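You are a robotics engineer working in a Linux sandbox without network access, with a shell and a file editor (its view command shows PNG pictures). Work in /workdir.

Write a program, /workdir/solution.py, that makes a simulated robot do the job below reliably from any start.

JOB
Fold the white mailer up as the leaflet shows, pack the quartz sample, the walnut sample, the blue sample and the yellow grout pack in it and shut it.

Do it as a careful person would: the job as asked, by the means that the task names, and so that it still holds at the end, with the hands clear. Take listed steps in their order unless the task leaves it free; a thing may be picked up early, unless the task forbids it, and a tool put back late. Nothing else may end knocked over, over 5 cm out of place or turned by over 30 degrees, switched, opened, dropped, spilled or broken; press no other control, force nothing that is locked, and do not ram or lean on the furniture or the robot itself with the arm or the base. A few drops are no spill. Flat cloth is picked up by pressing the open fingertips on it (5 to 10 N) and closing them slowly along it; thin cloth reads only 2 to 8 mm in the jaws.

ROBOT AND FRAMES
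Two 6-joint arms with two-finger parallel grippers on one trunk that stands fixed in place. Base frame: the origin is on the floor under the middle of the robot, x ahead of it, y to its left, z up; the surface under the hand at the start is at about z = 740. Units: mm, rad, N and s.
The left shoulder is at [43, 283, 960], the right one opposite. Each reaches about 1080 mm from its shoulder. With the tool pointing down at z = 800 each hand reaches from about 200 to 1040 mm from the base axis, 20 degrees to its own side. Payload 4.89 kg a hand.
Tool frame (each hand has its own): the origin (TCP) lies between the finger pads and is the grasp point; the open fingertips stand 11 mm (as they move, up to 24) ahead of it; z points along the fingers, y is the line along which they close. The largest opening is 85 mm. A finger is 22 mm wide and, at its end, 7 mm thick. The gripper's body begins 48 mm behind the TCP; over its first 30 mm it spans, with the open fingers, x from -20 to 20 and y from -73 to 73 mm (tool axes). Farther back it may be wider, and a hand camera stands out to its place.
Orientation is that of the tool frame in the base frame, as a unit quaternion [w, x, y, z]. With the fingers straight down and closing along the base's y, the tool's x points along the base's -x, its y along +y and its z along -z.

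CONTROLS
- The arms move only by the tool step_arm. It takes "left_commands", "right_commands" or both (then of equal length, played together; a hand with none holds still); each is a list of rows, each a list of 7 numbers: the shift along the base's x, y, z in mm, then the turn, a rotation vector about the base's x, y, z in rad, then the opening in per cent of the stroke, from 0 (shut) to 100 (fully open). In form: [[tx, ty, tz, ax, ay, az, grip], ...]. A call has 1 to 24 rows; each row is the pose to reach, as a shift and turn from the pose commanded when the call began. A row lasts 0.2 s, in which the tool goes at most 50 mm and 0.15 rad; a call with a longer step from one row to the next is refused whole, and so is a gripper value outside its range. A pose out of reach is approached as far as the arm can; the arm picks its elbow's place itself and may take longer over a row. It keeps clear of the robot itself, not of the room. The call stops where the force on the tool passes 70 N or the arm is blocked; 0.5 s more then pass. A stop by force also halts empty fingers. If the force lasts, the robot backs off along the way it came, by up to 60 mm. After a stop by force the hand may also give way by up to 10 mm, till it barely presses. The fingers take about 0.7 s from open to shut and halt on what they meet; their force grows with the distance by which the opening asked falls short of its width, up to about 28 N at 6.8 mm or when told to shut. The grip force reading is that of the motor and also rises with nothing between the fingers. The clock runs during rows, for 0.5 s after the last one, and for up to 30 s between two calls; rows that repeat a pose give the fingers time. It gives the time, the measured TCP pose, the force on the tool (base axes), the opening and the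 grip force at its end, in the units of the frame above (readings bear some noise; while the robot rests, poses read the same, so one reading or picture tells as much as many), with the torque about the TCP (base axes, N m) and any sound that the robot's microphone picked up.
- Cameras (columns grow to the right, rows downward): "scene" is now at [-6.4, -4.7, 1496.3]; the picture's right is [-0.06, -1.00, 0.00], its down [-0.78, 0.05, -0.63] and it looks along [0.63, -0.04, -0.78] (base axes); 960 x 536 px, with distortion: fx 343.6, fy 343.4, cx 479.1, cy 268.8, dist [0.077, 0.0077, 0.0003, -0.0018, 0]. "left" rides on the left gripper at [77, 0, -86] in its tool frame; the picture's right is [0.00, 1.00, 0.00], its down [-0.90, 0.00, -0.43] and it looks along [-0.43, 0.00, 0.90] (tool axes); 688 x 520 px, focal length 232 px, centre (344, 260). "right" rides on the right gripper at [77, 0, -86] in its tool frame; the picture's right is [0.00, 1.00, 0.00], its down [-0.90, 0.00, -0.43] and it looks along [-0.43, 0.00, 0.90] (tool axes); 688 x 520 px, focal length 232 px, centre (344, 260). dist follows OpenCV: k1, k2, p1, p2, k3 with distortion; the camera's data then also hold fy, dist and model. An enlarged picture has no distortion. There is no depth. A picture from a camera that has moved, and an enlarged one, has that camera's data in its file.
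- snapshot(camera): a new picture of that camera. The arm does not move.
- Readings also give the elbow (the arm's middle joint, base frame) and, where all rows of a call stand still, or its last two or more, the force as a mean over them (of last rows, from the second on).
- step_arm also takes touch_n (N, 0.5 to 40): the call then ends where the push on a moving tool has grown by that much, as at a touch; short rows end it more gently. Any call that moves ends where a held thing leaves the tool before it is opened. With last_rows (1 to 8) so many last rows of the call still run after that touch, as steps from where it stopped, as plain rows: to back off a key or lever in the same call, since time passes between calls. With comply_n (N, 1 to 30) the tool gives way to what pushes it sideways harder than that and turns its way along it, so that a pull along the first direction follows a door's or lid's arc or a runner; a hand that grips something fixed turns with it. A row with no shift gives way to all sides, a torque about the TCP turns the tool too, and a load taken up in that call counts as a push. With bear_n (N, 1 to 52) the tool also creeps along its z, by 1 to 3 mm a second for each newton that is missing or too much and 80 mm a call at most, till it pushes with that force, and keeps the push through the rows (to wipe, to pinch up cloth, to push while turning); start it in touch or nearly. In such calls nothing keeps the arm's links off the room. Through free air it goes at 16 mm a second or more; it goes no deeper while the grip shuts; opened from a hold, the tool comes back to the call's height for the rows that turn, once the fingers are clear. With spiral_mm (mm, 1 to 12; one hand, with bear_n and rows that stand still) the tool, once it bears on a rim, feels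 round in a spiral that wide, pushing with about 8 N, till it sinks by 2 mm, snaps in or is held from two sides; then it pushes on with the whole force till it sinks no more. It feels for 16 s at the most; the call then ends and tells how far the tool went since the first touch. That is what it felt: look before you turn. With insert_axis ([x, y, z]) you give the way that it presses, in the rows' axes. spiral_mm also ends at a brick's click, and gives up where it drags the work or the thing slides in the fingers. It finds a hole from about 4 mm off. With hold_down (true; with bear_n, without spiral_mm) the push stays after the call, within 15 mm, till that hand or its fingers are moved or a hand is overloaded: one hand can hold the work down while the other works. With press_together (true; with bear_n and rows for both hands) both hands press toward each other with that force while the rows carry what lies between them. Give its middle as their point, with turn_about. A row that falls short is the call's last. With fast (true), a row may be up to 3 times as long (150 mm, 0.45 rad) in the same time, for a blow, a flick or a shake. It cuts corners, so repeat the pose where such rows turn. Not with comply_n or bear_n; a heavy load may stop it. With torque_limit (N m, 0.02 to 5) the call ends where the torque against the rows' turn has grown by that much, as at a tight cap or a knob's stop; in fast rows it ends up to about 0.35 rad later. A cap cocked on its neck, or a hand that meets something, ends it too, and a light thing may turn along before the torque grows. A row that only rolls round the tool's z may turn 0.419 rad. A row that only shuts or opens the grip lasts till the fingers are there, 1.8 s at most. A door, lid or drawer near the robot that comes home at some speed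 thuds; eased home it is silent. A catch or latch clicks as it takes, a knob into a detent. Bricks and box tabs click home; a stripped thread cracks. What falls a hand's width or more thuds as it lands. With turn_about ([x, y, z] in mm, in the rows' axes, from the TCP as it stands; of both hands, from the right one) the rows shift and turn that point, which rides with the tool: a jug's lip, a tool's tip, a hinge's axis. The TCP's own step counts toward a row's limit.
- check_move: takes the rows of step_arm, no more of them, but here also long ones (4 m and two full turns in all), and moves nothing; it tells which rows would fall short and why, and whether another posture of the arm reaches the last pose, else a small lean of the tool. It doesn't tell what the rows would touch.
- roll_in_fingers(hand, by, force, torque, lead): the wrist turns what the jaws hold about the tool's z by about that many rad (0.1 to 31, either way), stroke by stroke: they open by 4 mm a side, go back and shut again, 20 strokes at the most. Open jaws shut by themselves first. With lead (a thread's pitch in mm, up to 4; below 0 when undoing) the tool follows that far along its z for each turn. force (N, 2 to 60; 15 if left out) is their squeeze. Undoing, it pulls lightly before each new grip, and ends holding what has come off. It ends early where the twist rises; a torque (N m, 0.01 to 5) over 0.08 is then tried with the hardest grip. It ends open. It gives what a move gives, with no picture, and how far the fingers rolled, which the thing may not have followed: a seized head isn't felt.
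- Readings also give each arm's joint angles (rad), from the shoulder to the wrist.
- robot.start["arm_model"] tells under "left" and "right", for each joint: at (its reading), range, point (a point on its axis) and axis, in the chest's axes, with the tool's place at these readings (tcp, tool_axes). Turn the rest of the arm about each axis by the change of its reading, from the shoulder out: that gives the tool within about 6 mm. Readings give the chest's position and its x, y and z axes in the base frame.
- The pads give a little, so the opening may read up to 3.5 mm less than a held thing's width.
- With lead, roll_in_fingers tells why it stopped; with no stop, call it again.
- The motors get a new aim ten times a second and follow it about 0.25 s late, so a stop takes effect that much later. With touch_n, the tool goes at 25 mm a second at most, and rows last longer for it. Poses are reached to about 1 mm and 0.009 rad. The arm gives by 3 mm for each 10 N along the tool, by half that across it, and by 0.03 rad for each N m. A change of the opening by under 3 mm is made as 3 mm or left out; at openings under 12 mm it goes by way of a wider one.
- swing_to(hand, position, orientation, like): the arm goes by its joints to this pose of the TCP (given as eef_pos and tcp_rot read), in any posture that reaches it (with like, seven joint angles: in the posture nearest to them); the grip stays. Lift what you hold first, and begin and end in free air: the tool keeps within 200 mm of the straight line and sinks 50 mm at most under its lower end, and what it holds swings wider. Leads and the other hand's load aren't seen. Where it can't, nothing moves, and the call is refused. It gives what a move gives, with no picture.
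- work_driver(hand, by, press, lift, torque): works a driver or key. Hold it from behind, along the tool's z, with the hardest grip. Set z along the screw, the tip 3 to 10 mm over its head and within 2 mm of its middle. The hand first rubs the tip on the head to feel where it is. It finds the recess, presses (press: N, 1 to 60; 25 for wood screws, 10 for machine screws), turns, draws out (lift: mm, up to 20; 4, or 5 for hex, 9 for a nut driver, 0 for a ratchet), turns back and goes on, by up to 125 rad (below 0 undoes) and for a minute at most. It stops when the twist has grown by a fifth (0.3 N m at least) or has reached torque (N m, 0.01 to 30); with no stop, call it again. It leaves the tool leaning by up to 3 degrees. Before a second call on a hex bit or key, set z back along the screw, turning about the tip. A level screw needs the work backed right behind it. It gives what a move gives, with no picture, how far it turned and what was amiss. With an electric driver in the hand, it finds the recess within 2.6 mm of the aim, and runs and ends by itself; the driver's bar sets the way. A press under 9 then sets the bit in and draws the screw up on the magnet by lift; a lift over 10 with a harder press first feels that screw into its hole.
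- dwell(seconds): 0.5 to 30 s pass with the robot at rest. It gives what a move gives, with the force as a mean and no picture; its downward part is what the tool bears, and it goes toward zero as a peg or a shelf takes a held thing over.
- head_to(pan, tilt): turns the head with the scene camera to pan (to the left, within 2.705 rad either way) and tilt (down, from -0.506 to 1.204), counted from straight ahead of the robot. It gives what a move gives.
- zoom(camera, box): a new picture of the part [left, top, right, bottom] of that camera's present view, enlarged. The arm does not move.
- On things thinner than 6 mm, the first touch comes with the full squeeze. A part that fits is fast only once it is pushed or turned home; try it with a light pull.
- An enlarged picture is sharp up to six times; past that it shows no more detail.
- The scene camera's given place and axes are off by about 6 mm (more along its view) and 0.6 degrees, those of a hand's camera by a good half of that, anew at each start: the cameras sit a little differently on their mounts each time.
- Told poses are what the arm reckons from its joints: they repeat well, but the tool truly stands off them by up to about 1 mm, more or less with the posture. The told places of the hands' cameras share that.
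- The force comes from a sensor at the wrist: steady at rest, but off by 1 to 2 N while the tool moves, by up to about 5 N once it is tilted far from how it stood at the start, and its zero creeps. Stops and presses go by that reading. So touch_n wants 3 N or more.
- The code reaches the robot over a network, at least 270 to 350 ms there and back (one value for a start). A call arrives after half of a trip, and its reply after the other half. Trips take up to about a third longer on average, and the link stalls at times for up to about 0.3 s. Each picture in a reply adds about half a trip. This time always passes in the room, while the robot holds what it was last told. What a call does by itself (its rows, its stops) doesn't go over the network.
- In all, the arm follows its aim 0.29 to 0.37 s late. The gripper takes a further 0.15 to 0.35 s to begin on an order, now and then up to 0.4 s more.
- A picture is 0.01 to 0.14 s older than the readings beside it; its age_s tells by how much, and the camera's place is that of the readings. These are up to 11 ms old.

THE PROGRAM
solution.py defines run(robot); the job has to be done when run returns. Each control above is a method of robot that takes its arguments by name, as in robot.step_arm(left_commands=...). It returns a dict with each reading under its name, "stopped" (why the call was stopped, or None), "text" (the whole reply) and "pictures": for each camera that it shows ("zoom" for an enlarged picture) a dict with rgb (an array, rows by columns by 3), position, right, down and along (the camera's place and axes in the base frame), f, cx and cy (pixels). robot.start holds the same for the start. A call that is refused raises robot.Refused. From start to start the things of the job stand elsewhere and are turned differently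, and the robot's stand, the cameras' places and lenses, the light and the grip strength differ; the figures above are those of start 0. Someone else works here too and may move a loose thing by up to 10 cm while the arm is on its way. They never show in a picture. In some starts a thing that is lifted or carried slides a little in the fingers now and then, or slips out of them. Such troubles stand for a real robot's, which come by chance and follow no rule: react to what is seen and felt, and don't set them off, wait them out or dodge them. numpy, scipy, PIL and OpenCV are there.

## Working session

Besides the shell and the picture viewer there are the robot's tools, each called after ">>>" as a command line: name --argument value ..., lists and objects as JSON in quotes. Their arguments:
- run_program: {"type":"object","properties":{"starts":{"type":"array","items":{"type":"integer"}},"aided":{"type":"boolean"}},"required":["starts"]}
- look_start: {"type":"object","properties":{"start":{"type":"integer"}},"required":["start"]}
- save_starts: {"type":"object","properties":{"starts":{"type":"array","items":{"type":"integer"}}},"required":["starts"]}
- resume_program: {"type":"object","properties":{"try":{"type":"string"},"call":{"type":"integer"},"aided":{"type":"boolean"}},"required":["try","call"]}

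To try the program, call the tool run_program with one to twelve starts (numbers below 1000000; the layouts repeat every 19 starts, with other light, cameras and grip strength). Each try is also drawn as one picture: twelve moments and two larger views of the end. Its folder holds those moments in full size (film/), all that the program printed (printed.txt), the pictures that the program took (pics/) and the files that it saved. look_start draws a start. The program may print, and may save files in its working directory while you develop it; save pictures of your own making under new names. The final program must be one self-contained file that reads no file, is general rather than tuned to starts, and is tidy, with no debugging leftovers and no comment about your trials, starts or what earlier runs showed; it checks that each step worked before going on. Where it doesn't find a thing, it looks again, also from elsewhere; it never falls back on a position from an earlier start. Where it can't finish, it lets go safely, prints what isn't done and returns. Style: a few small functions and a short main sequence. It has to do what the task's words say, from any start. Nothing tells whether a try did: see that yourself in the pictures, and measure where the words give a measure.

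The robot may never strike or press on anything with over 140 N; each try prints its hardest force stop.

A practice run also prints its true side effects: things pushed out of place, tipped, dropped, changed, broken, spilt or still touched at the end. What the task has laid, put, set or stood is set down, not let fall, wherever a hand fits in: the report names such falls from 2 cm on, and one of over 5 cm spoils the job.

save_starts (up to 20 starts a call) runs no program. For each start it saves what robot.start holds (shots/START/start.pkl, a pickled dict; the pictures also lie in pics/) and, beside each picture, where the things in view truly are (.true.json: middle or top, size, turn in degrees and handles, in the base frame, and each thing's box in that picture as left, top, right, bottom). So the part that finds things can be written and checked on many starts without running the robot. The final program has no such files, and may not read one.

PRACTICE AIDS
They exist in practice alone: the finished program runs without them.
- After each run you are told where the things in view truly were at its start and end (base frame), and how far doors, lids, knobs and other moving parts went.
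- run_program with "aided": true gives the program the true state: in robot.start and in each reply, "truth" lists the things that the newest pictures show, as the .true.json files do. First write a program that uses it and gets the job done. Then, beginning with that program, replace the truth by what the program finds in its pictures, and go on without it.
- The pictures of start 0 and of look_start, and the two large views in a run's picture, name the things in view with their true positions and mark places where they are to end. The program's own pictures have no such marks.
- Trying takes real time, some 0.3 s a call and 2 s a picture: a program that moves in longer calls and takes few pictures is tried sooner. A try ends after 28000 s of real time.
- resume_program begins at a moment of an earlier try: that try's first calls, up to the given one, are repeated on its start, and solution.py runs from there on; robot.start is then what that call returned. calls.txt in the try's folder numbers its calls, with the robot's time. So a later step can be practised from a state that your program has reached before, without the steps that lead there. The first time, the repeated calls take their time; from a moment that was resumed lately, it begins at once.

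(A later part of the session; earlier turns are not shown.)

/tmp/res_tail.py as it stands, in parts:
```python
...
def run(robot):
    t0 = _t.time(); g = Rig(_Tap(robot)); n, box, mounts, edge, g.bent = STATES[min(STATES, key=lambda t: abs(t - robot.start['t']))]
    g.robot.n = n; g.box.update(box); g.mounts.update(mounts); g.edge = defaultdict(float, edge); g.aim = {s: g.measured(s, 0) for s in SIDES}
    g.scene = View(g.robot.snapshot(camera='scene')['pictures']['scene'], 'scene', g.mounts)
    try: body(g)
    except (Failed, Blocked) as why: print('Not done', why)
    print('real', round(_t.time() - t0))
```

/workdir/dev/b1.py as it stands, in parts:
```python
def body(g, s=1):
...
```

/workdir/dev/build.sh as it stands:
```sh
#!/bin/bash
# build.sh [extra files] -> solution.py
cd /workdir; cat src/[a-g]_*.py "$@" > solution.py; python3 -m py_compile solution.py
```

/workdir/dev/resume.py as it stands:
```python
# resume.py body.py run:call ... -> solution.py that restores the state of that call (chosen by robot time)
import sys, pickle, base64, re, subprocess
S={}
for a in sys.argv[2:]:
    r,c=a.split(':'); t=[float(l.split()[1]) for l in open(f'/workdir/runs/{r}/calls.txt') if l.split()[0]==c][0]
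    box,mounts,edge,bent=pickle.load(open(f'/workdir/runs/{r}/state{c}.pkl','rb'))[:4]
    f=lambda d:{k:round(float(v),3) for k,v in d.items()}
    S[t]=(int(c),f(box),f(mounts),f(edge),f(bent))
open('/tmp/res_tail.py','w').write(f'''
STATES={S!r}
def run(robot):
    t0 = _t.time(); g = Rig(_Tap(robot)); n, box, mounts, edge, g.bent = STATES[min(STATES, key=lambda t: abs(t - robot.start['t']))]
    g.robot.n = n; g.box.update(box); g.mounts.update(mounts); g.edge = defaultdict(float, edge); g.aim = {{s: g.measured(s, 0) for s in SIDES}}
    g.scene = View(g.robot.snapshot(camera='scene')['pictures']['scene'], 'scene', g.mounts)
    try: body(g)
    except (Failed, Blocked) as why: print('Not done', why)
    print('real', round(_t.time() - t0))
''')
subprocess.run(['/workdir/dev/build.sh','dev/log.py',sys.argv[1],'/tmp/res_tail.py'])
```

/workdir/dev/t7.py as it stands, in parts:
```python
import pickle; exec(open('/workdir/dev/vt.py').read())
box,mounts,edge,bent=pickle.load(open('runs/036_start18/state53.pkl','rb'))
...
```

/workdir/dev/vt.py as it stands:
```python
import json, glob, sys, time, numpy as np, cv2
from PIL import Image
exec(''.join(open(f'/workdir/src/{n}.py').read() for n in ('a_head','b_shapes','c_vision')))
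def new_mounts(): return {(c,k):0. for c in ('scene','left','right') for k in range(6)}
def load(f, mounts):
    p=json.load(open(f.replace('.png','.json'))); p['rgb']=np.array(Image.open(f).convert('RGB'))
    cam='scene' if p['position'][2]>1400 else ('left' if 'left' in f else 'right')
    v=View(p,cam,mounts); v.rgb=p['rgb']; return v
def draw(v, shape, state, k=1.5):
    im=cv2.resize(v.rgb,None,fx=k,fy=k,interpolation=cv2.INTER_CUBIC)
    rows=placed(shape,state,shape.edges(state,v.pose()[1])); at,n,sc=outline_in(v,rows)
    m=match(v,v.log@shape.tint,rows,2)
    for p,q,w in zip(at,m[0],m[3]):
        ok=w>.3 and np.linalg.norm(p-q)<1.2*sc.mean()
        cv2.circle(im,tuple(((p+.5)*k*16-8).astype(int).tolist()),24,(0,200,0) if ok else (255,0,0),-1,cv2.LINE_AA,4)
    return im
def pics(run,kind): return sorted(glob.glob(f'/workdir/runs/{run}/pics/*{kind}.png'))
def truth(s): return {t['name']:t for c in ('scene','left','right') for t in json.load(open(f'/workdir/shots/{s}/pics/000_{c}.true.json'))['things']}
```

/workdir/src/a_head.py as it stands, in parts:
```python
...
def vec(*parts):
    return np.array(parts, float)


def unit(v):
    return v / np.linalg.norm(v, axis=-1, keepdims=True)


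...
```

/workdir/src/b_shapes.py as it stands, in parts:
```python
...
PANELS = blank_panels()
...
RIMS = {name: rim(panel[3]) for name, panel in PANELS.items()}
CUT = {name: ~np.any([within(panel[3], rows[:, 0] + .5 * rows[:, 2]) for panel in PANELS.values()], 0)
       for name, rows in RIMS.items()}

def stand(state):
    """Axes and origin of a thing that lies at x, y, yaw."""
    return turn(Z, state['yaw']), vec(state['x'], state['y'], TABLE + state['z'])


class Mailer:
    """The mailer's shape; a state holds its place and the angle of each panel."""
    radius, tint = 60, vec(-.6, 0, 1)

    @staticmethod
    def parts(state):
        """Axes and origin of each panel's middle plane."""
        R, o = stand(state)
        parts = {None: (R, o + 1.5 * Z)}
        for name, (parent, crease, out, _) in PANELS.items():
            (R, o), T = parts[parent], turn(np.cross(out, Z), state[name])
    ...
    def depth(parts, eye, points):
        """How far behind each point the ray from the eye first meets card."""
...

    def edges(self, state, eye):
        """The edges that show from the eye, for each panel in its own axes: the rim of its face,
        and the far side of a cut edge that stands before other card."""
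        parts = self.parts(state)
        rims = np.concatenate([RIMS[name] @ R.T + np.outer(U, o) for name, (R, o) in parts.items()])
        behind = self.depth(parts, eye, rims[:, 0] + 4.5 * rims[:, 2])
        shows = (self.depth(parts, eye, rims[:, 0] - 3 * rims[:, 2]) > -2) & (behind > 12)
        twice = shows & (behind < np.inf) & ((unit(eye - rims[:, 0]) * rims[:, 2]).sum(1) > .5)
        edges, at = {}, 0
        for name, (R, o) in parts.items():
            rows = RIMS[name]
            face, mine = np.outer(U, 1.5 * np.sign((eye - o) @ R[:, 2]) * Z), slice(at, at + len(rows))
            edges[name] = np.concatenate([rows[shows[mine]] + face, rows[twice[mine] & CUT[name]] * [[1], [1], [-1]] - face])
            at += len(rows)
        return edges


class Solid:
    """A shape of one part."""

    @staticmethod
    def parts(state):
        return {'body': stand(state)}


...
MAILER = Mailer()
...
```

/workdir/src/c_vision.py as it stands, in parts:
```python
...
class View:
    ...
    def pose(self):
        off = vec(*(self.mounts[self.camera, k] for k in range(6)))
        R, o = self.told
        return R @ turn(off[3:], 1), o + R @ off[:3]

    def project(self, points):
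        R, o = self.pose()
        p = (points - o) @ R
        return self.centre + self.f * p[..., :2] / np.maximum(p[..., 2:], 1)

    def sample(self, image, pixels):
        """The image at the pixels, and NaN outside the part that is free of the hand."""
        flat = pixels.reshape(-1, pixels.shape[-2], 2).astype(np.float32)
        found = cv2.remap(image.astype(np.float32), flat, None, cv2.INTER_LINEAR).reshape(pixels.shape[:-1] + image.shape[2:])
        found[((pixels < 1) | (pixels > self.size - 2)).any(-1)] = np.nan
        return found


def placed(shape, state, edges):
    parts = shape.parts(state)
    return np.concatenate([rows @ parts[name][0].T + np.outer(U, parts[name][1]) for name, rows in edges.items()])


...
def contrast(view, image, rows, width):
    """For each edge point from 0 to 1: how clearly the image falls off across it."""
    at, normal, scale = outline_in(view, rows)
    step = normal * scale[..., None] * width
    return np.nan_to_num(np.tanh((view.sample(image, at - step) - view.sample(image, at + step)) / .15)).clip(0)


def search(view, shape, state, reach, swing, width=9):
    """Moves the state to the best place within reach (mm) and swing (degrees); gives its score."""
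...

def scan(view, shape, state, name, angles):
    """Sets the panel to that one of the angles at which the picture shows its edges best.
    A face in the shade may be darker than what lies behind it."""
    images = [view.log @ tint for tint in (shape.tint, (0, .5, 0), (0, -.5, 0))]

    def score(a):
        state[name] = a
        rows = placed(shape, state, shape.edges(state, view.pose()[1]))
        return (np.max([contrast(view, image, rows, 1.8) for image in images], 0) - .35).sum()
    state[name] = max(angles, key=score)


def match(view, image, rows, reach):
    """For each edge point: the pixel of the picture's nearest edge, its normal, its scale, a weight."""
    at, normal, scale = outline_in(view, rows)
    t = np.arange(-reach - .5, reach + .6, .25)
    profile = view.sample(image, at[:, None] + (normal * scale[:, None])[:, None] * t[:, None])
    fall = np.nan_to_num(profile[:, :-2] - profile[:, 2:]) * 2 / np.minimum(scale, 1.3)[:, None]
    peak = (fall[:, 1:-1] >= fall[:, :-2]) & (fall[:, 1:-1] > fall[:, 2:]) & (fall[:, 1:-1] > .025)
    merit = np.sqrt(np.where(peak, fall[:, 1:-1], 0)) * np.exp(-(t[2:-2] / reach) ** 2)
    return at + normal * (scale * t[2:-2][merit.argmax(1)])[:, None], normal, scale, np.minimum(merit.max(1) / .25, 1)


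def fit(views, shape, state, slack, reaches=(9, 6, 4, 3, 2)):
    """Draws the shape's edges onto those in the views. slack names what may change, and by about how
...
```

View /tmp/a.png

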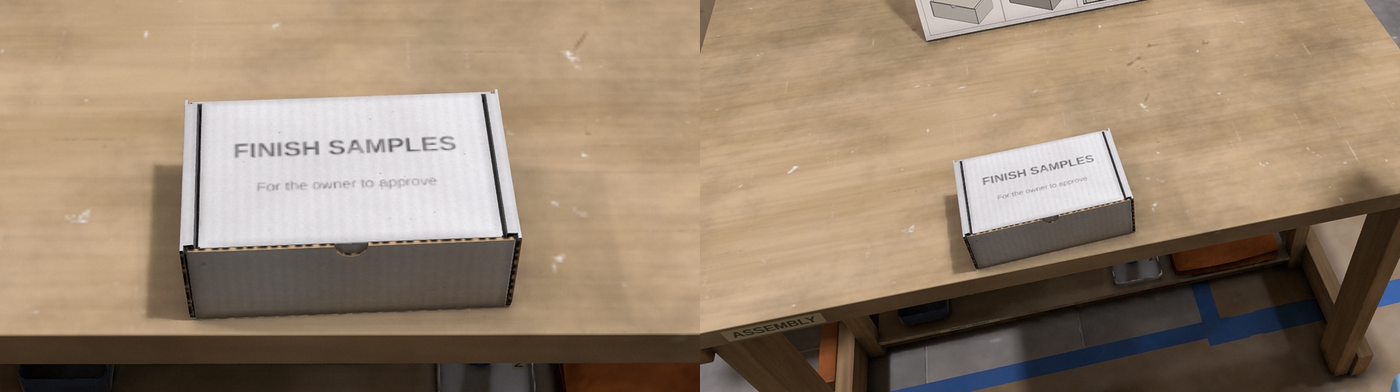

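```bash
cd /workdir
cat > dev/ds.py <<'E'
import pickle, os; exec(open('/workdir/dev/vt.py').read())
def looks(run):
    """(call, picture file, state after, state before, scans, mounts) for the first zoom of each look"""
    calls=[l.split() for l in open(f'/workdir/runs/{run}/calls.txt')]; calls=[c for c in calls if c[0].isdigit()]
    zs=[int(c[0]) for c in calls if c[3]=='zoom']; P=pics(run,'zoom'); zs=zs[-len(P):]; out=[]
    for f in sorted(glob.glob(f'/workdir/runs/{run}/state*.pkl'),key=lambda f:int(f.split('state')[1][:-4])):
        n=int(f.split('state')[1][:-4]); box,mounts,edge,bent,before,scans=pickle.load(open(f,'rb')); kinds={int(c[0]):c[3] for c in calls}
        k=n
        while kinds.get(k) in('zoom','head_to','snapshot') and kinds.get(k-1) in('zoom','head_to','snapshot'): k-=1
        out.append((n,P[zs.index(k)],box,before,scans,mounts))
    return out
E
cat > dev/t8.py <<'E'
exec(open('/workdir/dev/ds.py').read())
rows=[]
for r,i in (('037_start18',8),('037_start4',18),('037_start2',19)):
    n,f,box,before,scans,m=looks(r)[i]; v=load(f,m); print(n,f,v.f)
    c=np.array([v.project(np.array(p)) for p in [R@vec(u,w,0)+o for k,(R,o) in MAILER.parts(defaultdict(float,box)).items() if k[0] not in('inner','outer','top') for u,w in PANELS[k][3]]]); x=int(c[:,0].mean())
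    L=v.log; ims=[v.rgb]+[np.dstack([np.clip((a-np.median(a))*k+110,0,255)]*3).astype(np.uint8) for a,k in ((L@MAILER.tint,300),(L@vec(-1,0,1),350))]
    rows.append(np.hstack([i[40:500,x-220:x+220] for i in ims]))
Image.fromarray(np.vstack(rows)).save('/tmp/a.png')
E
python3 dev/t8.py
```

```text
143 /workdir/runs/037_start18/pics/183_zoom.png 1001.6
273 /workdir/runs/037_start4/pics/322_zoom.png 1097.0
265 /workdir/runs/037_start2/pics/314_zoom.png 1325.4
```

View /tmp/a.png

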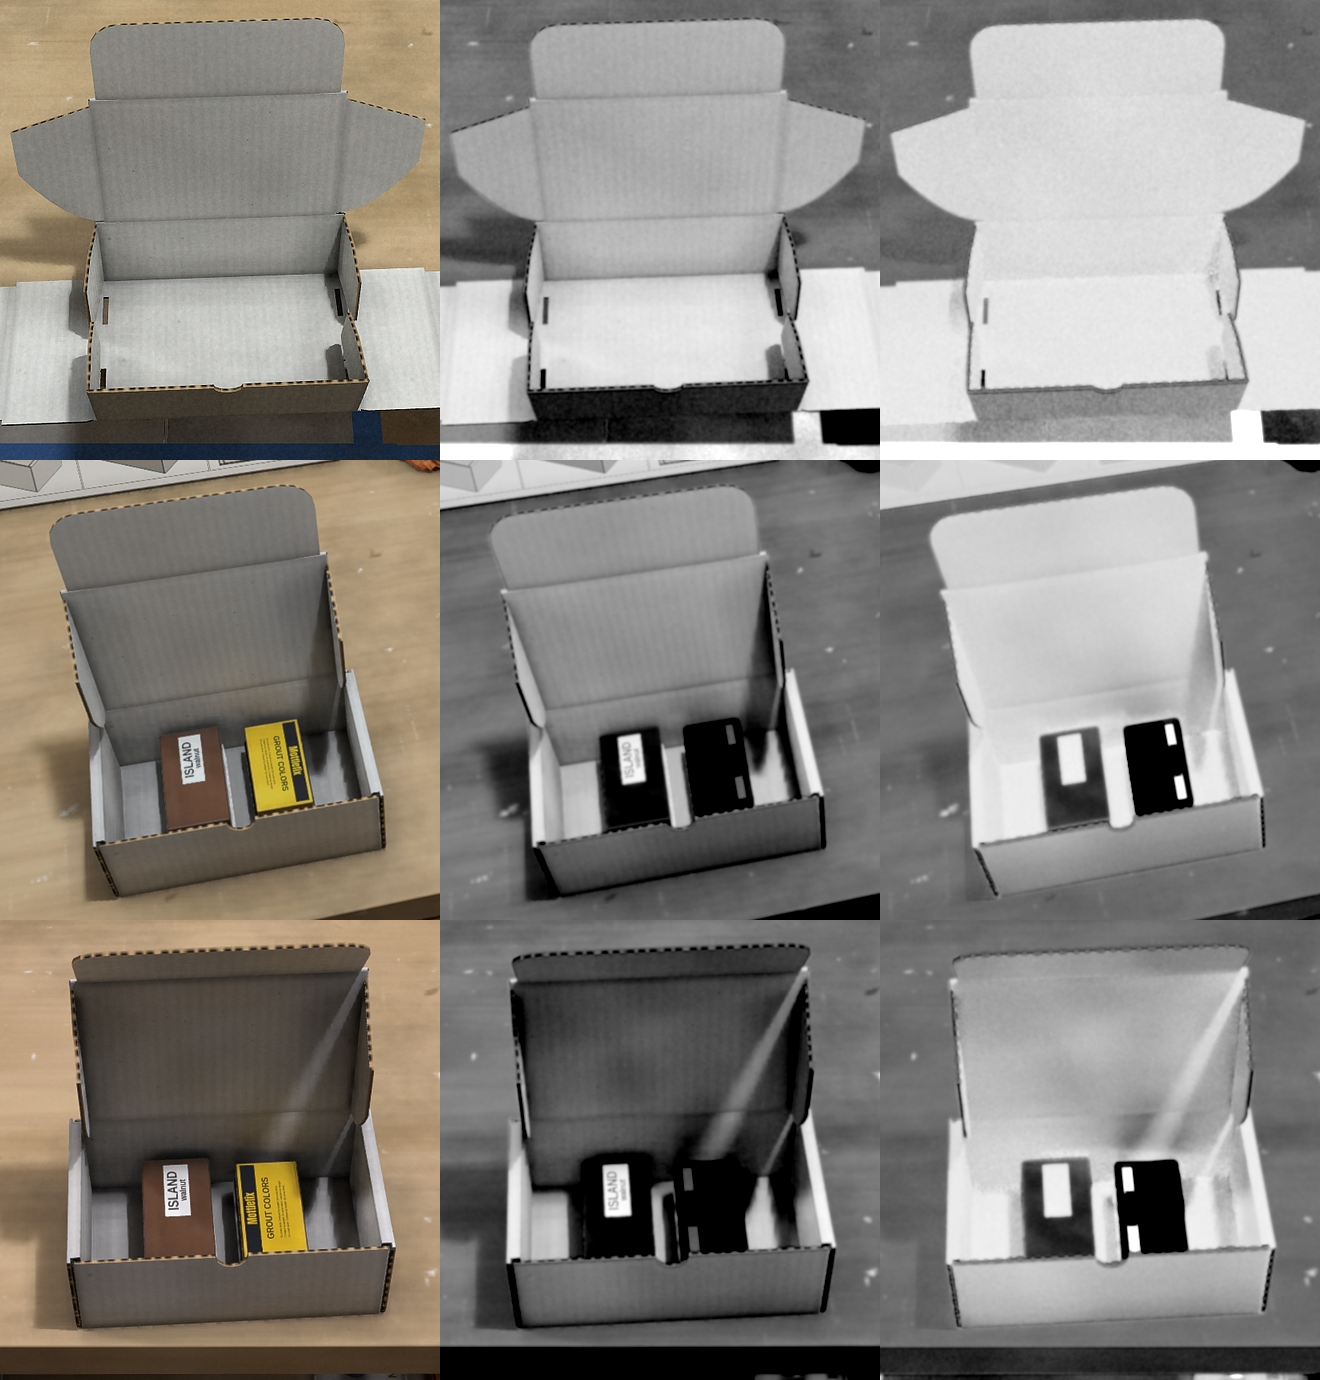

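```bash
cd /workdir; cat > dev/t9.py <<'E'
import re; exec(open('/workdir/dev/ds.py').read())
from multiprocessing import Pool
sh=lambda k: k if isinstance(k, str) else {'wall': 'FB'[k[1] > 0]}.get(k[0]) or 'LR'[k[1] > 0] + (k[0][0] if len(k) == 2 else 'fb'[k[2] > 0])
def errs(run): return {int(m[1]):vec(float(m[2])-float(m[4]),float(m[3])-float(m[5])) for m in re.finditer(r'\[(\d+)\] \d+s \((.*?),(.*?),.*?\) err\((.*?),(.*?)\)',open(f'/workdir/runs/{run}/printed.txt').read())}
def one(a):
    run,(n,f,after,before,scans,m)=a; v=load(f,m); box=defaultdict(float,before); t0=time.time()
    for k in box:
        if k[0]=='wing' and box[k]>50: box[k]=92
    s=search(v,MAILER,box,20,6,4)
    for name in scans: scan(v,MAILER,box,name,scans[name])
    sc={k:box[k] for k in scans}
    slack={name:3 for name in PANELS if name in scans or abs(box[name])>.01}
    q=fit([v],MAILER,box,{'x':10,'y':10,'yaw':3,**slack},(6,4,3,2,2)); e=vec(box['x'],box['y'])-errs(run).get(n,np.nan)
    cv2.imwrite(f'/tmp/o_{run}_{n}.png',draw(v,MAILER,box,1.3)[...,::-1])
    return f"{run[-2:]}:{n} s{s:.2f} q{q:.2f} e({e[0]:.0f},{e[1]:.0f}) "+' '.join(f"{sh(k)}={sc[k]:.0f}>{box[k]:.0f}" for k in scans if k[0]!='wall' or abs(sc[k]-box[k])>3 or not 77<box[k]<92)
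if len(sys.argv)>1: exec(sys.argv[1])
D=[(r,l) for r in ('037_start18','037_start2','037_start4','038_start2') for l in looks(r) if (l[4] or l[0] in (204,190,206))and l[0] not in(300,310)]
with Pool(2) as p: R=p.map(one,D)
for r in ('18','t2','t4'): print(' | '.join(x[3:] for x in R if x[:2]==r))
E
time python3 dev/t9.py "Mailer.tint=vec(-1,0,1)"
```

```text
63 s0.68 q0.79 e(-0,-0) Lf=-11>-12 Rf=-14>-13 | 90 s0.46 q0.72 e(0,0) B=70>71 Lb=-5>-4 Rb=1>0 | 100 s0.60 q0.71 e(2,0) Lb=-8>-9 Rb=-8>-9 | 111 s0.46 q0.63 e(0,0) Rb=103>103 | 121 s0.49 q0.64 e(0,-0) Rf=97>97 | 132 s0.58 q0.65 e(0,-0) Lb=85>84 | 143 s0.55 q0.59 e(2,-0) Lf=91>90 | 156 s0.36 q0.59 e(1,-0)  | 178 s0.53 q0.63 e(2,0) Lo=90>89 | 198 s0.63 q0.69 e(2,0) Ro=90>90 | 204 s0.57 q0.73 e(2,1)  | 260 s0.56 q0.65 e(1,1) Lw=96>93 | 270 s0.58 q0.60 e(2,1) Rw=102>102 | 278 s0.53 q0.64 e(1,0) tuck=40>39 | 287 s0.45 q0.70 e(1,1) lid=28>28
52 s0.67 q0.79 e(0,0) Lf=-11>-11 Rf=-11>-11 | 79 s0.61 q0.82 e(1,-0) B=70>71 Lb=-8>-7 Rb=1>0 | 89 s0.72 q0.82 e(1,1) Lb=-8>-8 Rb=-8>-9 | 100 s0.61 q0.76 e(1,-0) Rb=100>99 | 110 s0.53 q0.74 e(1,-0) Rf=97>99 F=76>77 | 121 s0.69 q0.75 e(0,-0) Lb=85>84 | 131 s0.66 q0.72 e(-0,-0) Lf=97>96 | 144 s0.47 q0.71 e(0,-0)  | 164 s0.55 q0.66 e(-0,0) Lo=92>90 | 184 s0.66 q0.69 e(1,-0) Ro=90>90 | 190 s0.62 q0.79 e(3,-0)  | 247 s0.69 q0.69 e(2,1) Lw=96>94 | 257 s0.68 q0.61 e(2,-1) Rw=102>101 | 265 s0.57 q0.67 e(2,1) tuck=40>40 | 303 s0.70 q0.52 e(1,-0) lid=48>47
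63 s0.68 q0.78 e(0,-1) Lf=-11>-12 Rf=-11>-12 | 90 s0.47 q0.73 e(1,-0) B=72>71 Lb=-5>-4 Rb=1>0 | 101 s0.64 q0.69 e(2,0) Lb=-11>-10 Rb=-14>-12 | 112 s0.49 q0.69 e(1,-1) Rb=100>98 | 122 s0.52 q0.70 e(0,-0) Rf=94>94 | 133 s0.63 q0.71 e(0,-0) Lb=85>84 | 143 s0.63 q0.69 e(2,-0) Lf=94>94 | 156 s0.43 q0.69 e(1,-1)  | 177 s0.55 q0.64 e(1,-1) Lo=90>89 | 200 s0.57 q0.54 e(4,-1) Ro=96>96 | 206 s0.53 q0.71 e(2,-3)  | 263 s0.60 q0.51 e(2,-3) Lw=105>105 | 273 s0.57 q0.57 e(2,-3) Rw=96>94 | 287 s0.54 q0.59 e(2,-1) tuck=42>41
real	0m20.615s
user	0m39.705s
sys	0m0.472s
```

```bash
cd /workdir; python3 - <<'E'
from PIL import Image
import numpy as np
F=['037_start18_111','037_start18_270','037_start4_200','038_start2_303']
I=[Image.open(f'/tmp/o_{f}.png').crop((250,0,1000,699)) for f in F]
o=Image.new('RGB',(1500,1398))
for k,i in enumerate(I): o.paste(i,(k%2*750,k//2*699))
o.save('/tmp/a.png')
E
```

```text
(no output)
```

View /tmp/a.png

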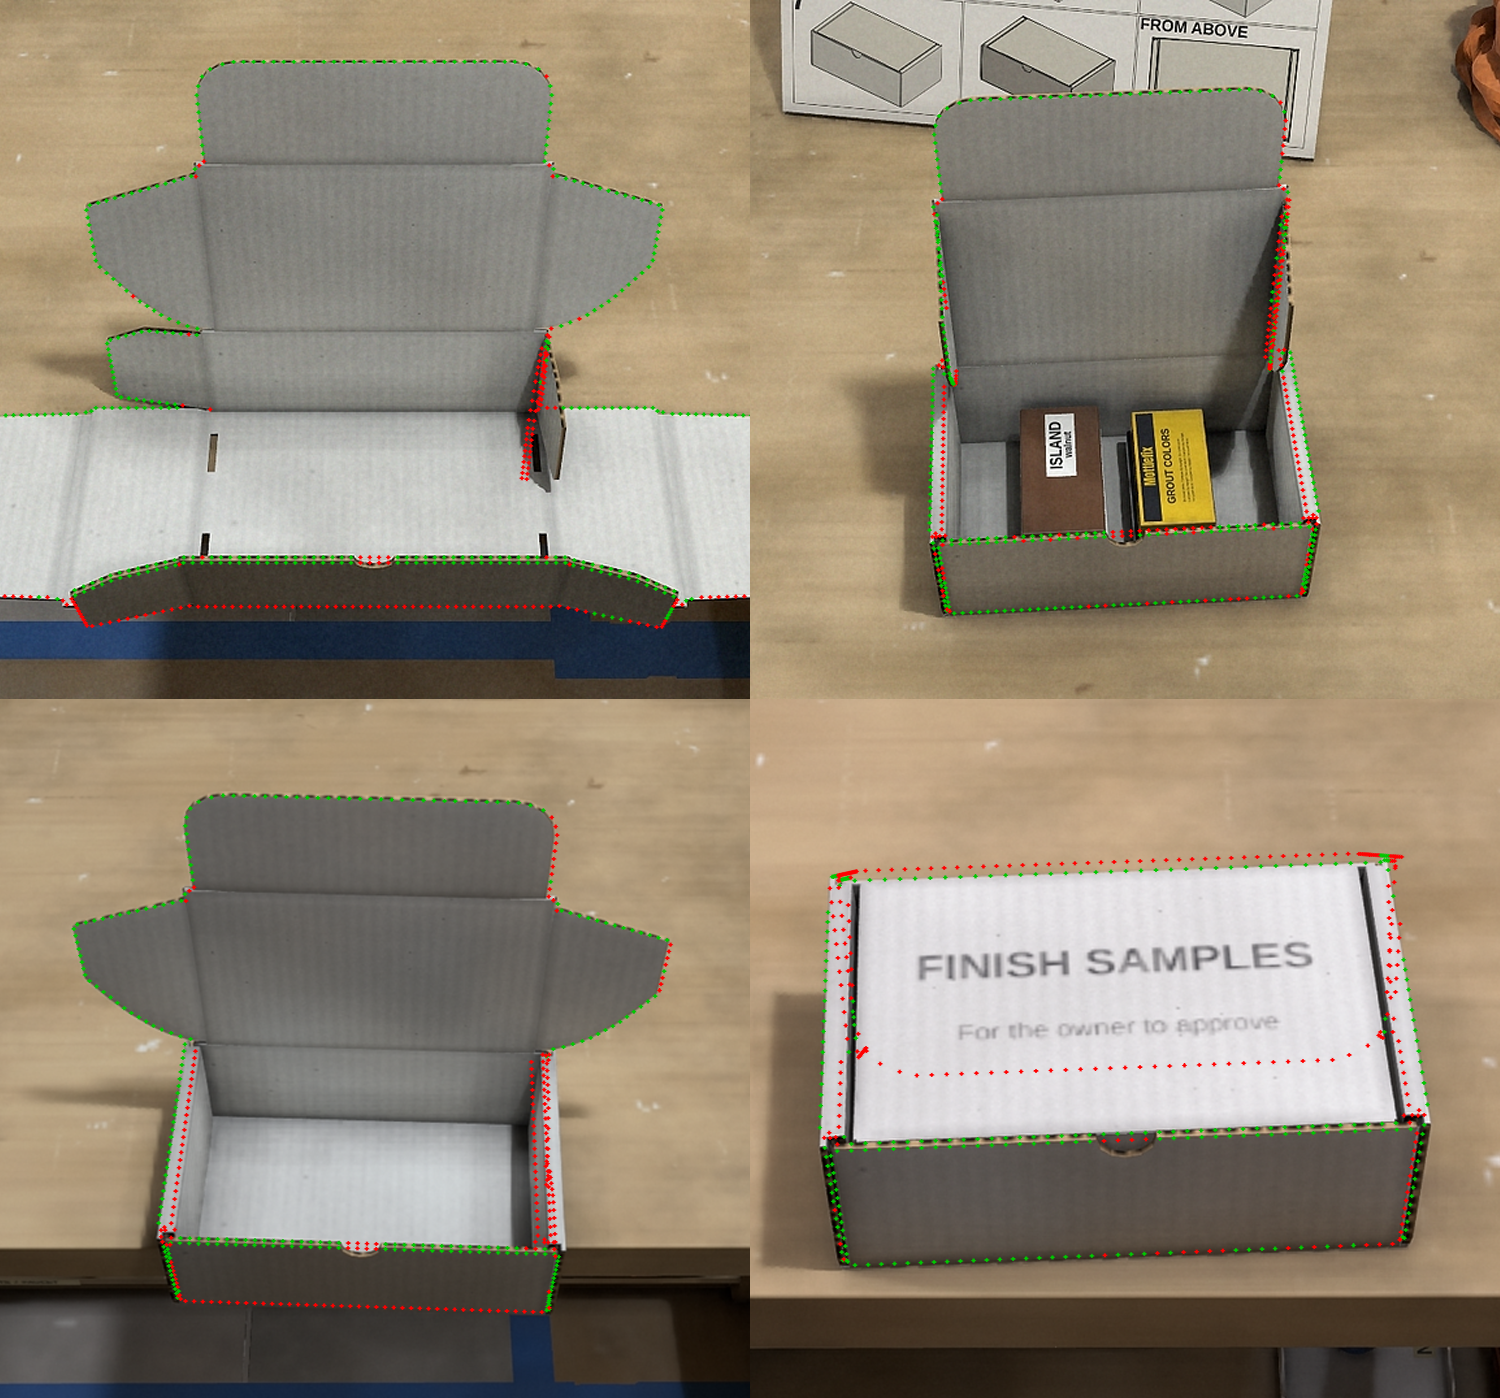

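```bash
cd /workdir; python3 - <<'E'
p='src/b_shapes.py'; s=open(p).read()
s=s.replace("radius, tint = 60, vec(-.6, 0, 1)","radius, tint = 60, vec(-1, 0, 1)")
old=s[s.index("    def edges(self, state, eye):\n        \"\"\"The edges that show"):s.index("class Solid:")]
new='''    def edges(self, state, eye):
        """The edges that show from the eye, for each panel in its own axes: the rim of its face,
        and the far side of a cut edge that stands before other card."""
        parts, cut = self.parts(state), np.concatenate(list(CUT.values()))
        rims = np.concatenate([RIMS[name] @ R.T + np.outer(U, o) for name, (R, o) in parts.items()])
        behind = self.depth(parts, eye, rims[:, 0] + 4.5 * rims[:, 2])
        shows = (self.depth(parts, eye, rims[:, 0] - 3 * rims[:, 2]) > -2) & (behind > np.where(cut, 12, 999))
        twice = shows & (behind < np.inf) & ((unit(eye - rims[:, 0]) * rims[:, 2]).sum(1) > .5)
        edges, at = {}, 0
        for name, (R, o) in parts.items():
            rows = RIMS[name]
            face, mine = np.outer(U, 1.5 * np.sign((eye - o) @ R[:, 2]) * Z), slice(at, at + len(rows))
            edges[name] = np.concatenate([rows[shows[mine]] + face, rows[twice[mine]] * [[1], [1], [-1]] - face])
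            at += len(rows)
        return edges


'''
s=s.replace(old,new)
s=s.replace('''def stand(state):''','''def hangs_on(name, other):
    return name == other or name is not None and hangs_on(PANELS[name][0], other)


def stand(state):''')
open(p,'w').write(s)
p='src/c_vision.py'; s=open(p).read()
old=s[s.index("def scan("):s.index("def match(")]
new='''def scan(view, box, name, angles):
    """Sets the panel to that one of the angles at which its cut edges, and those that it carries, show
    best: as a thin dark line, or as a step from card to wood."""
    eye, image = view.pose()[1], view.log @ MAILER.tint
    scale = view.f / np.linalg.norm(eye - stand(box)[1])
    lines = cv2.morphologyEx(view.log @ (-.6, 0, 1), cv2.MORPH_BLACKHAT, np.ones((2 * int(3 * scale) + 1,) * 2, np.uint8))
    lines = np.tanh((cv2.GaussianBlur(lines, (0, 0), scale) - .03).clip(0) / .12)
    cuts = {part: RIMS[part][CUT[part]] for part in PANELS if hangs_on(part, name)}

    def score(a):
        box[name] = a
        rows = placed(MAILER, box, cuts)
        hidden = MAILER.depth(MAILER.parts(box), eye, rows[:, 0] - rows[:, 2]) < -2
        seen = np.maximum(view.sample(lines, view.project(rows[:, 0])), contrast(view, image / 1.5, rows, 2.5))
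        return np.where(hidden | np.isnan(seen), .25, seen).mean()
    box[name] = max(angles, key=score)


'''
open(p,'w').write(s.replace(old,new))
p='dev/t9.py'; s=open(p).read()
old=s[s.index("    for name in scans: scan"):s.index("e=vec(")]
new='''    place={'x':10,'y':10,'yaw':3}
    for k in box:
        if k[0] in('outer','top','inner') and box[k]>50 or k[0]=='ear' and box['outer',k[1]]>50: box[k]=90
        if k[:1]==('ear',) and k[2]>0 and box[k]>95: box[k]=84
    scans={k:(np.arange(a[0],a[-1],2) if k[0]!='wall' else a) for k,a in scans.items() if k[0]!='outer'}
    if 'lid' in scans: scans={'lid':np.arange(10,62,2)} if n==287 else {}; box['tuck']=62 if n==287 else 90
    fit([v],MAILER,box,place,(6,4,3))
    for name in scans: scan(v,box,name,scans[name])
    sc={k:box[k] for k in scans}
    slack={name:3 for name in PANELS if name in scans or name[0]=='wall' and box[name]}
    q=fit([v],MAILER,box,{**place,**slack},(4,3,2,2)); '''
s=s.replace(old,new).replace("ds.py').read())","ds.py').read())").replace("for k in box:\n        if k[0] in","for k in list(box):\n        if k[0] in")
open(p,'w').write(s)
E
time python3 dev/t9.py
```

```text
multiprocessing.pool.RemoteTraceback: 
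"""
Traceback (most recent call last):
  File "/workdir/dev/t9.py", line 14, in one
    scans={k:(np.arange(a[0],a[-1],2) if k[0]!='wall' else a) for k,a in scans.items() if k[0]!='outer'}
                                                                         ^^^^^^^^^^^
AttributeError: 'tuple' object has no attribute 'items'
"""

The above exception was the direct cause of the following exception:

Traceback (most recent call last):
  File "/workdir/dev/t9.py", line 25, in <module>
    with Pool(2) as p: R=p.map(one,D)
                         ~~~~~^^^^^^^
AttributeError: 'tuple' object has no attribute 'items'

real	0m10.301s
user	0m18.771s
sys	0m0.478s
```

```bash
cd /workdir; sed -i 's/for k,a in scans.items() if/for k,a in dict(scans).items() if/' dev/t9.py; time python3 dev/t9.py
```

```text
63 s0.68 q0.75 e(-0,-0) F=26>26 Lf=-4>-4 Rf=-12>-13 | 90 s0.46 q0.73 e(0,0) B=72>71 Lb=-2>-2 Rb=-2>-1 | 100 s0.60 q0.72 e(1,0) Lb=-10>-10 Rb=-8>-9 | 111 s0.46 q0.72 e(0,-0) Rb=86>85 | 121 s0.51 q0.66 e(0,0) Rf=100>99 | 132 s0.62 q0.70 e(0,-0) Lb=84>84 | 143 s0.58 q0.70 e(2,0) Lf=90>90 | 156 s0.42 q0.69 e(1,0)  | 178 s0.54 q0.72 e(2,1)  | 198 s0.67 q0.71 e(2,0)  | 204 s0.63 q0.77 e(2,0)  | 260 s0.59 q0.73 e(2,0) Lw=92>91 | 270 s0.61 q0.68 e(2,0) Rw=94>93 | 278 s0.56 q0.64 e(1,0) tuck=42>41 | 287 s0.46 q0.77 e(0,1) lid=28>27
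52 s0.67 q0.62 e(-0,0) F=52>51 Lf=-8>-8 Rf=-2>-2 | 79 s0.61 q0.85 e(1,-0) B=70>71 Lb=-2>-2 Rb=0>-0 | 89 s0.72 q0.82 e(1,1) Lb=-6>-7 Rb=-8>-9 | 100 s0.61 q0.85 e(1,-0) Rb=86>85 | 110 s0.56 q0.78 e(1,-0) Rf=102>101 F=74>77 | 121 s0.72 q0.80 e(0,-0) Lb=84>84 F=75>77 | 131 s0.68 q0.79 e(0,0) Lf=98>96 F=75>77 | 144 s0.48 q0.76 e(0,0)  | 164 s0.58 q0.75 e(0,0)  | 184 s0.73 q0.71 e(1,-0)  | 190 s0.69 q0.81 e(3,-1)  | 247 s0.74 q0.73 e(2,-0) Lw=92>92 | 257 s0.73 q0.71 e(2,-1) Rw=94>93 | 265 s0.62 q0.70 e(3,-0) tuck=42>41 | 303 s0.70 q0.72 e(1,-0) 
63 s0.68 q0.80 e(0,-1) F=7>7 Lf=-6>-6 Rf=-12>-12 | 90 s0.47 q0.74 e(1,-0) B=72>71 Lb=0>-1 Rb=0>-0 | 101 s0.64 q0.72 e(2,0) Lb=-8>-9 Rb=-8>-9 | 112 s0.49 q0.74 e(1,-1) Rb=86>84 | 122 s0.54 q0.54 e(0,-0) Rf=-4>-1 F=66>63 | 133 s0.64 q0.71 e(1,0) Lb=84>84 | 143 s0.67 q0.70 e(2,0) Lf=98>96 | 156 s0.44 q0.71 e(1,-1)  | 177 s0.58 q0.68 e(2,-1)  | 200 s0.64 q0.71 e(4,-1)  | 206 s0.58 q0.74 e(2,-2)  | 263 s0.65 q0.68 e(2,-2) Lw=92>92 | 273 s0.63 q0.69 e(2,-2) Rw=94>92 | 287 s0.58 q0.63 e(2,-2) tuck=42>41
real	0m11.964s
user	0m22.620s
sys	0m0.385s
```

```bash
cd /workdir; cat > dev/t10.py <<'E'
exec(open('/workdir/dev/ds.py').read())
rows=[]
for r,i in (('037_start18',1),('037_start2',1),('037_start4',1),('037_start4',6)):
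    n,f,box,before,scans,m=looks(r)[i]; v=load(f,m); box=defaultdict(float,box)
    scale=v.f/np.linalg.norm(v.pose()[1]-stand(box)[1]); c=v.project(stand(box)[1]).astype(int); K=np.ones((2*int(3*scale)+1,)*2,np.uint8)
    bh=lambda t,op=cv2.MORPH_BLACKHAT: cv2.morphologyEx(v.log@t,op,K)
    ims=[v.rgb]+[np.dstack([np.clip(cv2.GaussianBlur(a,(0,0),scale)*k,0,255)]*3).astype(np.uint8) for a,k in ((bh((-.6,0,1)),1200),(bh((-1,0,1)),1800))]
    rows.append(np.hstack([i[c[1]-70:c[1]+110,c[0]-240:c[0]+240] for i in ims]))
Image.fromarray(np.vstack(rows)).save('/tmp/a.png')
E
python3 dev/t10.py
```

```text
(no output)
```

View /tmp/a.png

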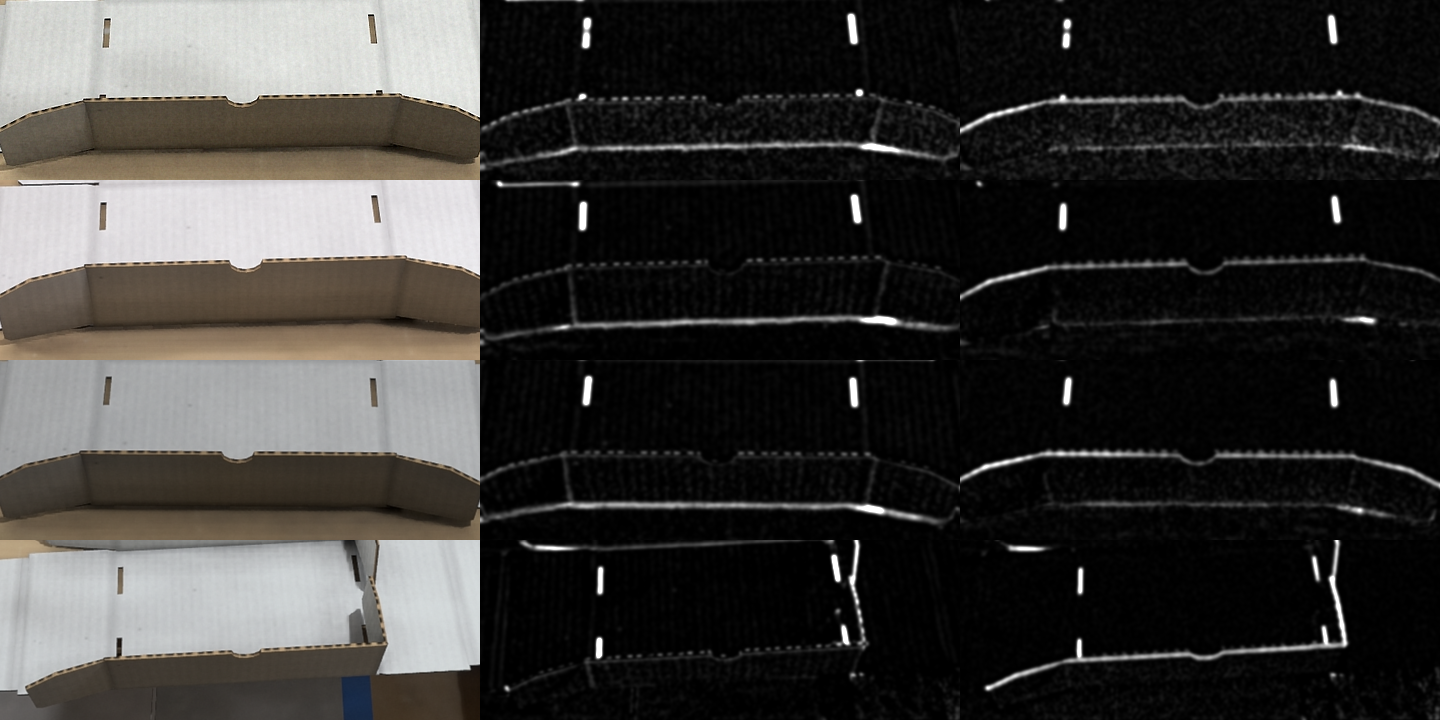

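```bash
cd /workdir; cat > dev/t11.py <<'E'
exec(open('/workdir/dev/t9.py').read().split("if len(sys.argv)")[0])
LOG=[]
def scan(view, box, name, angles):
    eye, image = view.pose()[1], view.log @ MAILER.tint
    scale = view.f / np.linalg.norm(eye - stand(box)[1]); K=np.ones((2 * int(3 * scale) + 1,) * 2, np.uint8)
    bh=lambda t: cv2.GaussianBlur(cv2.morphologyEx(view.log @ t, cv2.MORPH_BLACKHAT, K), (0, 0), scale)
    A,B=bh((-1,0,1)),bh((0,1,0))
    cuts = {part: RIMS[part][CUT[part]] for part in PANELS if hangs_on(part, name)}; S=[]
    for a in angles:
        box[name] = a; rows = placed(MAILER, box, cuts)
        hidden = MAILER.depth(MAILER.parts(box), eye, rows[:, 0] - rows[:, 2]) < -2; at=view.project(rows[:,0])
        S.append((view.sample(A,at),view.sample(B,at),view.sample(image,at)*0+contrast(view,image/4,rows,2.5),hidden))
    want=TRUE(name,angles); LOG.append((name,angles,S,want)); box[name]=want
def job(a):
    global TRUE; LOG.clear(); run,(n,f,after,before,scans,m)=a
    TRUE=lambda k,ang: {'lid':28,'tuck':41}.get(k) or (92 if k[0]=='wing' else 85 if k[0]=='ear' and k[2]>0 and after[k]>60 else after[k])
    one(a); return [(run[-2:],n,*l) for l in LOG]
D=[(r,l) for r in ('037_start18','037_start2','037_start4') for l in looks(r) if l[4] and l[0] not in(300,310)]
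with Pool(2) as p: R=sum(p.map(job,D),[])
pickle.dump(R,open('/tmp/scan.pkl','wb'))
E
python3 dev/t11.py; cat > dev/t12.py <<'E'
import pickle, numpy as np, itertools
R=pickle.load(open('/tmp/scan.pkl','rb')); out=[]
for ka,kb,off,kc,neutral in itertools.product((8,14,22),(0,1,2.5),(0.01,.03),(.3,.6,1),(.15,.3)):
    M=[]
    for run,n,name,ang,S,want in R:
        sc=np.array([np.where(h|np.isnan(a),neutral,np.maximum(np.tanh((ka*(a-off).clip(0)+kb*(b-.04).clip(0))),kc*np.tanh(2.7*np.arctanh(np.nan_to_num(c).clip(0,.999))))).mean() for a,b,c,h in S])
        d=abs(np.array(ang)-want); tol=4 if name[0]=='wall' else 7
        M.append((sc[d<=tol].max()-sc[d>tol+3].max(),run,n,name))
    M.sort(key=lambda m:m[0]); out.append((np.mean([m[0] for m in M[:8]]),(ka,kb,off,kc,neutral),M))
out.sort(key=lambda o:-o[0])
for o in out[:6]: print(round(o[0],3),o[1],[(round(float(m[0]),2),*m[1:]) for m in o[2][:5]])
print([(round(float(m[0]),2),*m[1:]) for m in out[0][2][:24]])
E
python3 dev/t12.py
```

```text
0.1 (22, 0, 0.01, 1, 0.3) [(0.02, 't4', 63, ('wall', -1)), (0.04, 't4', 122, ('ear', 1, -1)), (0.1, 't2', 131, ('ear', -1, -1)), (0.12, 't2', 110, ('ear', 1, -1)), (0.12, 't2', 100, ('ear', 1, 1))]
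0.099 (22, 1, 0.01, 1, 0.3) [(0.02, 't4', 63, ('wall', -1)), (0.05, 't4', 122, ('ear', 1, -1)), (0.11, 't2', 131, ('ear', -1, -1)), (0.11, '18', 111, ('ear', 1, 1)), (0.11, 't2', 100, ('ear', 1, 1))]
0.093 (22, 2.5, 0.01, 1, 0.3) [(0.03, 't4', 63, ('wall', -1)), (0.06, 't4', 122, ('ear', 1, -1)), (0.1, 't4', 287, 'tuck'), (0.1, '18', 111, ('ear', 1, 1)), (0.11, 't2', 100, ('ear', 1, 1))]
0.092 (22, 0, 0.01, 1, 0.15) [(0.02, 't4', 122, ('ear', 1, -1)), (0.02, 't4', 63, ('wall', -1)), (0.08, 't2', 110, ('ear', 1, -1)), (0.1, 't2', 131, ('ear', -1, -1)), (0.12, 't2', 100, ('ear', 1, 1))]
0.091 (22, 1, 0.01, 1, 0.15) [(0.02, 't4', 122, ('ear', 1, -1)), (0.02, 't4', 63, ('wall', -1)), (0.08, 't2', 110, ('ear', 1, -1)), (0.11, 't2', 131, ('ear', -1, -1)), (0.11, '18', 111, ('ear', 1, 1))]
0.09 (22, 2.5, 0.01, 1, 0.15) [(0.03, 't4', 122, ('ear', 1, -1)), (0.03, 't4', 63, ('wall', -1)), (0.08, 't2', 110, ('ear', 1, -1)), (0.1, '18', 111, ('ear', 1, 1)), (0.11, 't2', 100, ('ear', 1, 1))]
[(0.02, 't4', 63, ('wall', -1)), (0.04, 't4', 122, ('ear', 1, -1)), (0.1, 't2', 131, ('ear', -1, -1)), (0.12, 't2', 110, ('ear', 1, -1)), (0.12, 't2', 100, ('ear', 1, 1)), (0.13, 't4', 90, ('ear', 1, 1)), (0.13, '18', 111, ('ear', 1, 1)), (0.14, 't2', 52, ('wall', -1)), (0.14, 't4', 112, ('ear', 1, 1)), (0.15, 't2', 52, ('ear', 1, -1)), (0.17, 't4', 287, 'tuck'), (0.18, 't4', 133, ('ear', -1, 1)), (0.18, '18', 132, ('ear', -1, 1)), (0.18, '18', 121, ('ear', 1, -1)), (0.18, '18', 63, ('wall', -1)), (0.19, 't4', 122, ('wall', -1)), (0.21, 't4', 143, ('ear', -1, -1)), (0.21, 't2', 79, ('ear', 1, 1)), (0.24, 't4', 101, ('ear', 1, 1)), (0.25, '18', 287, 'lid'), (0.26, '18', 143, ('ear', -1, -1)), (0.27, 't2', 184, ('wall', -1)), (0.27, '18', 198, ('wall', -1)), (0.27, 't2', 144, ('wall', -1))]
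```

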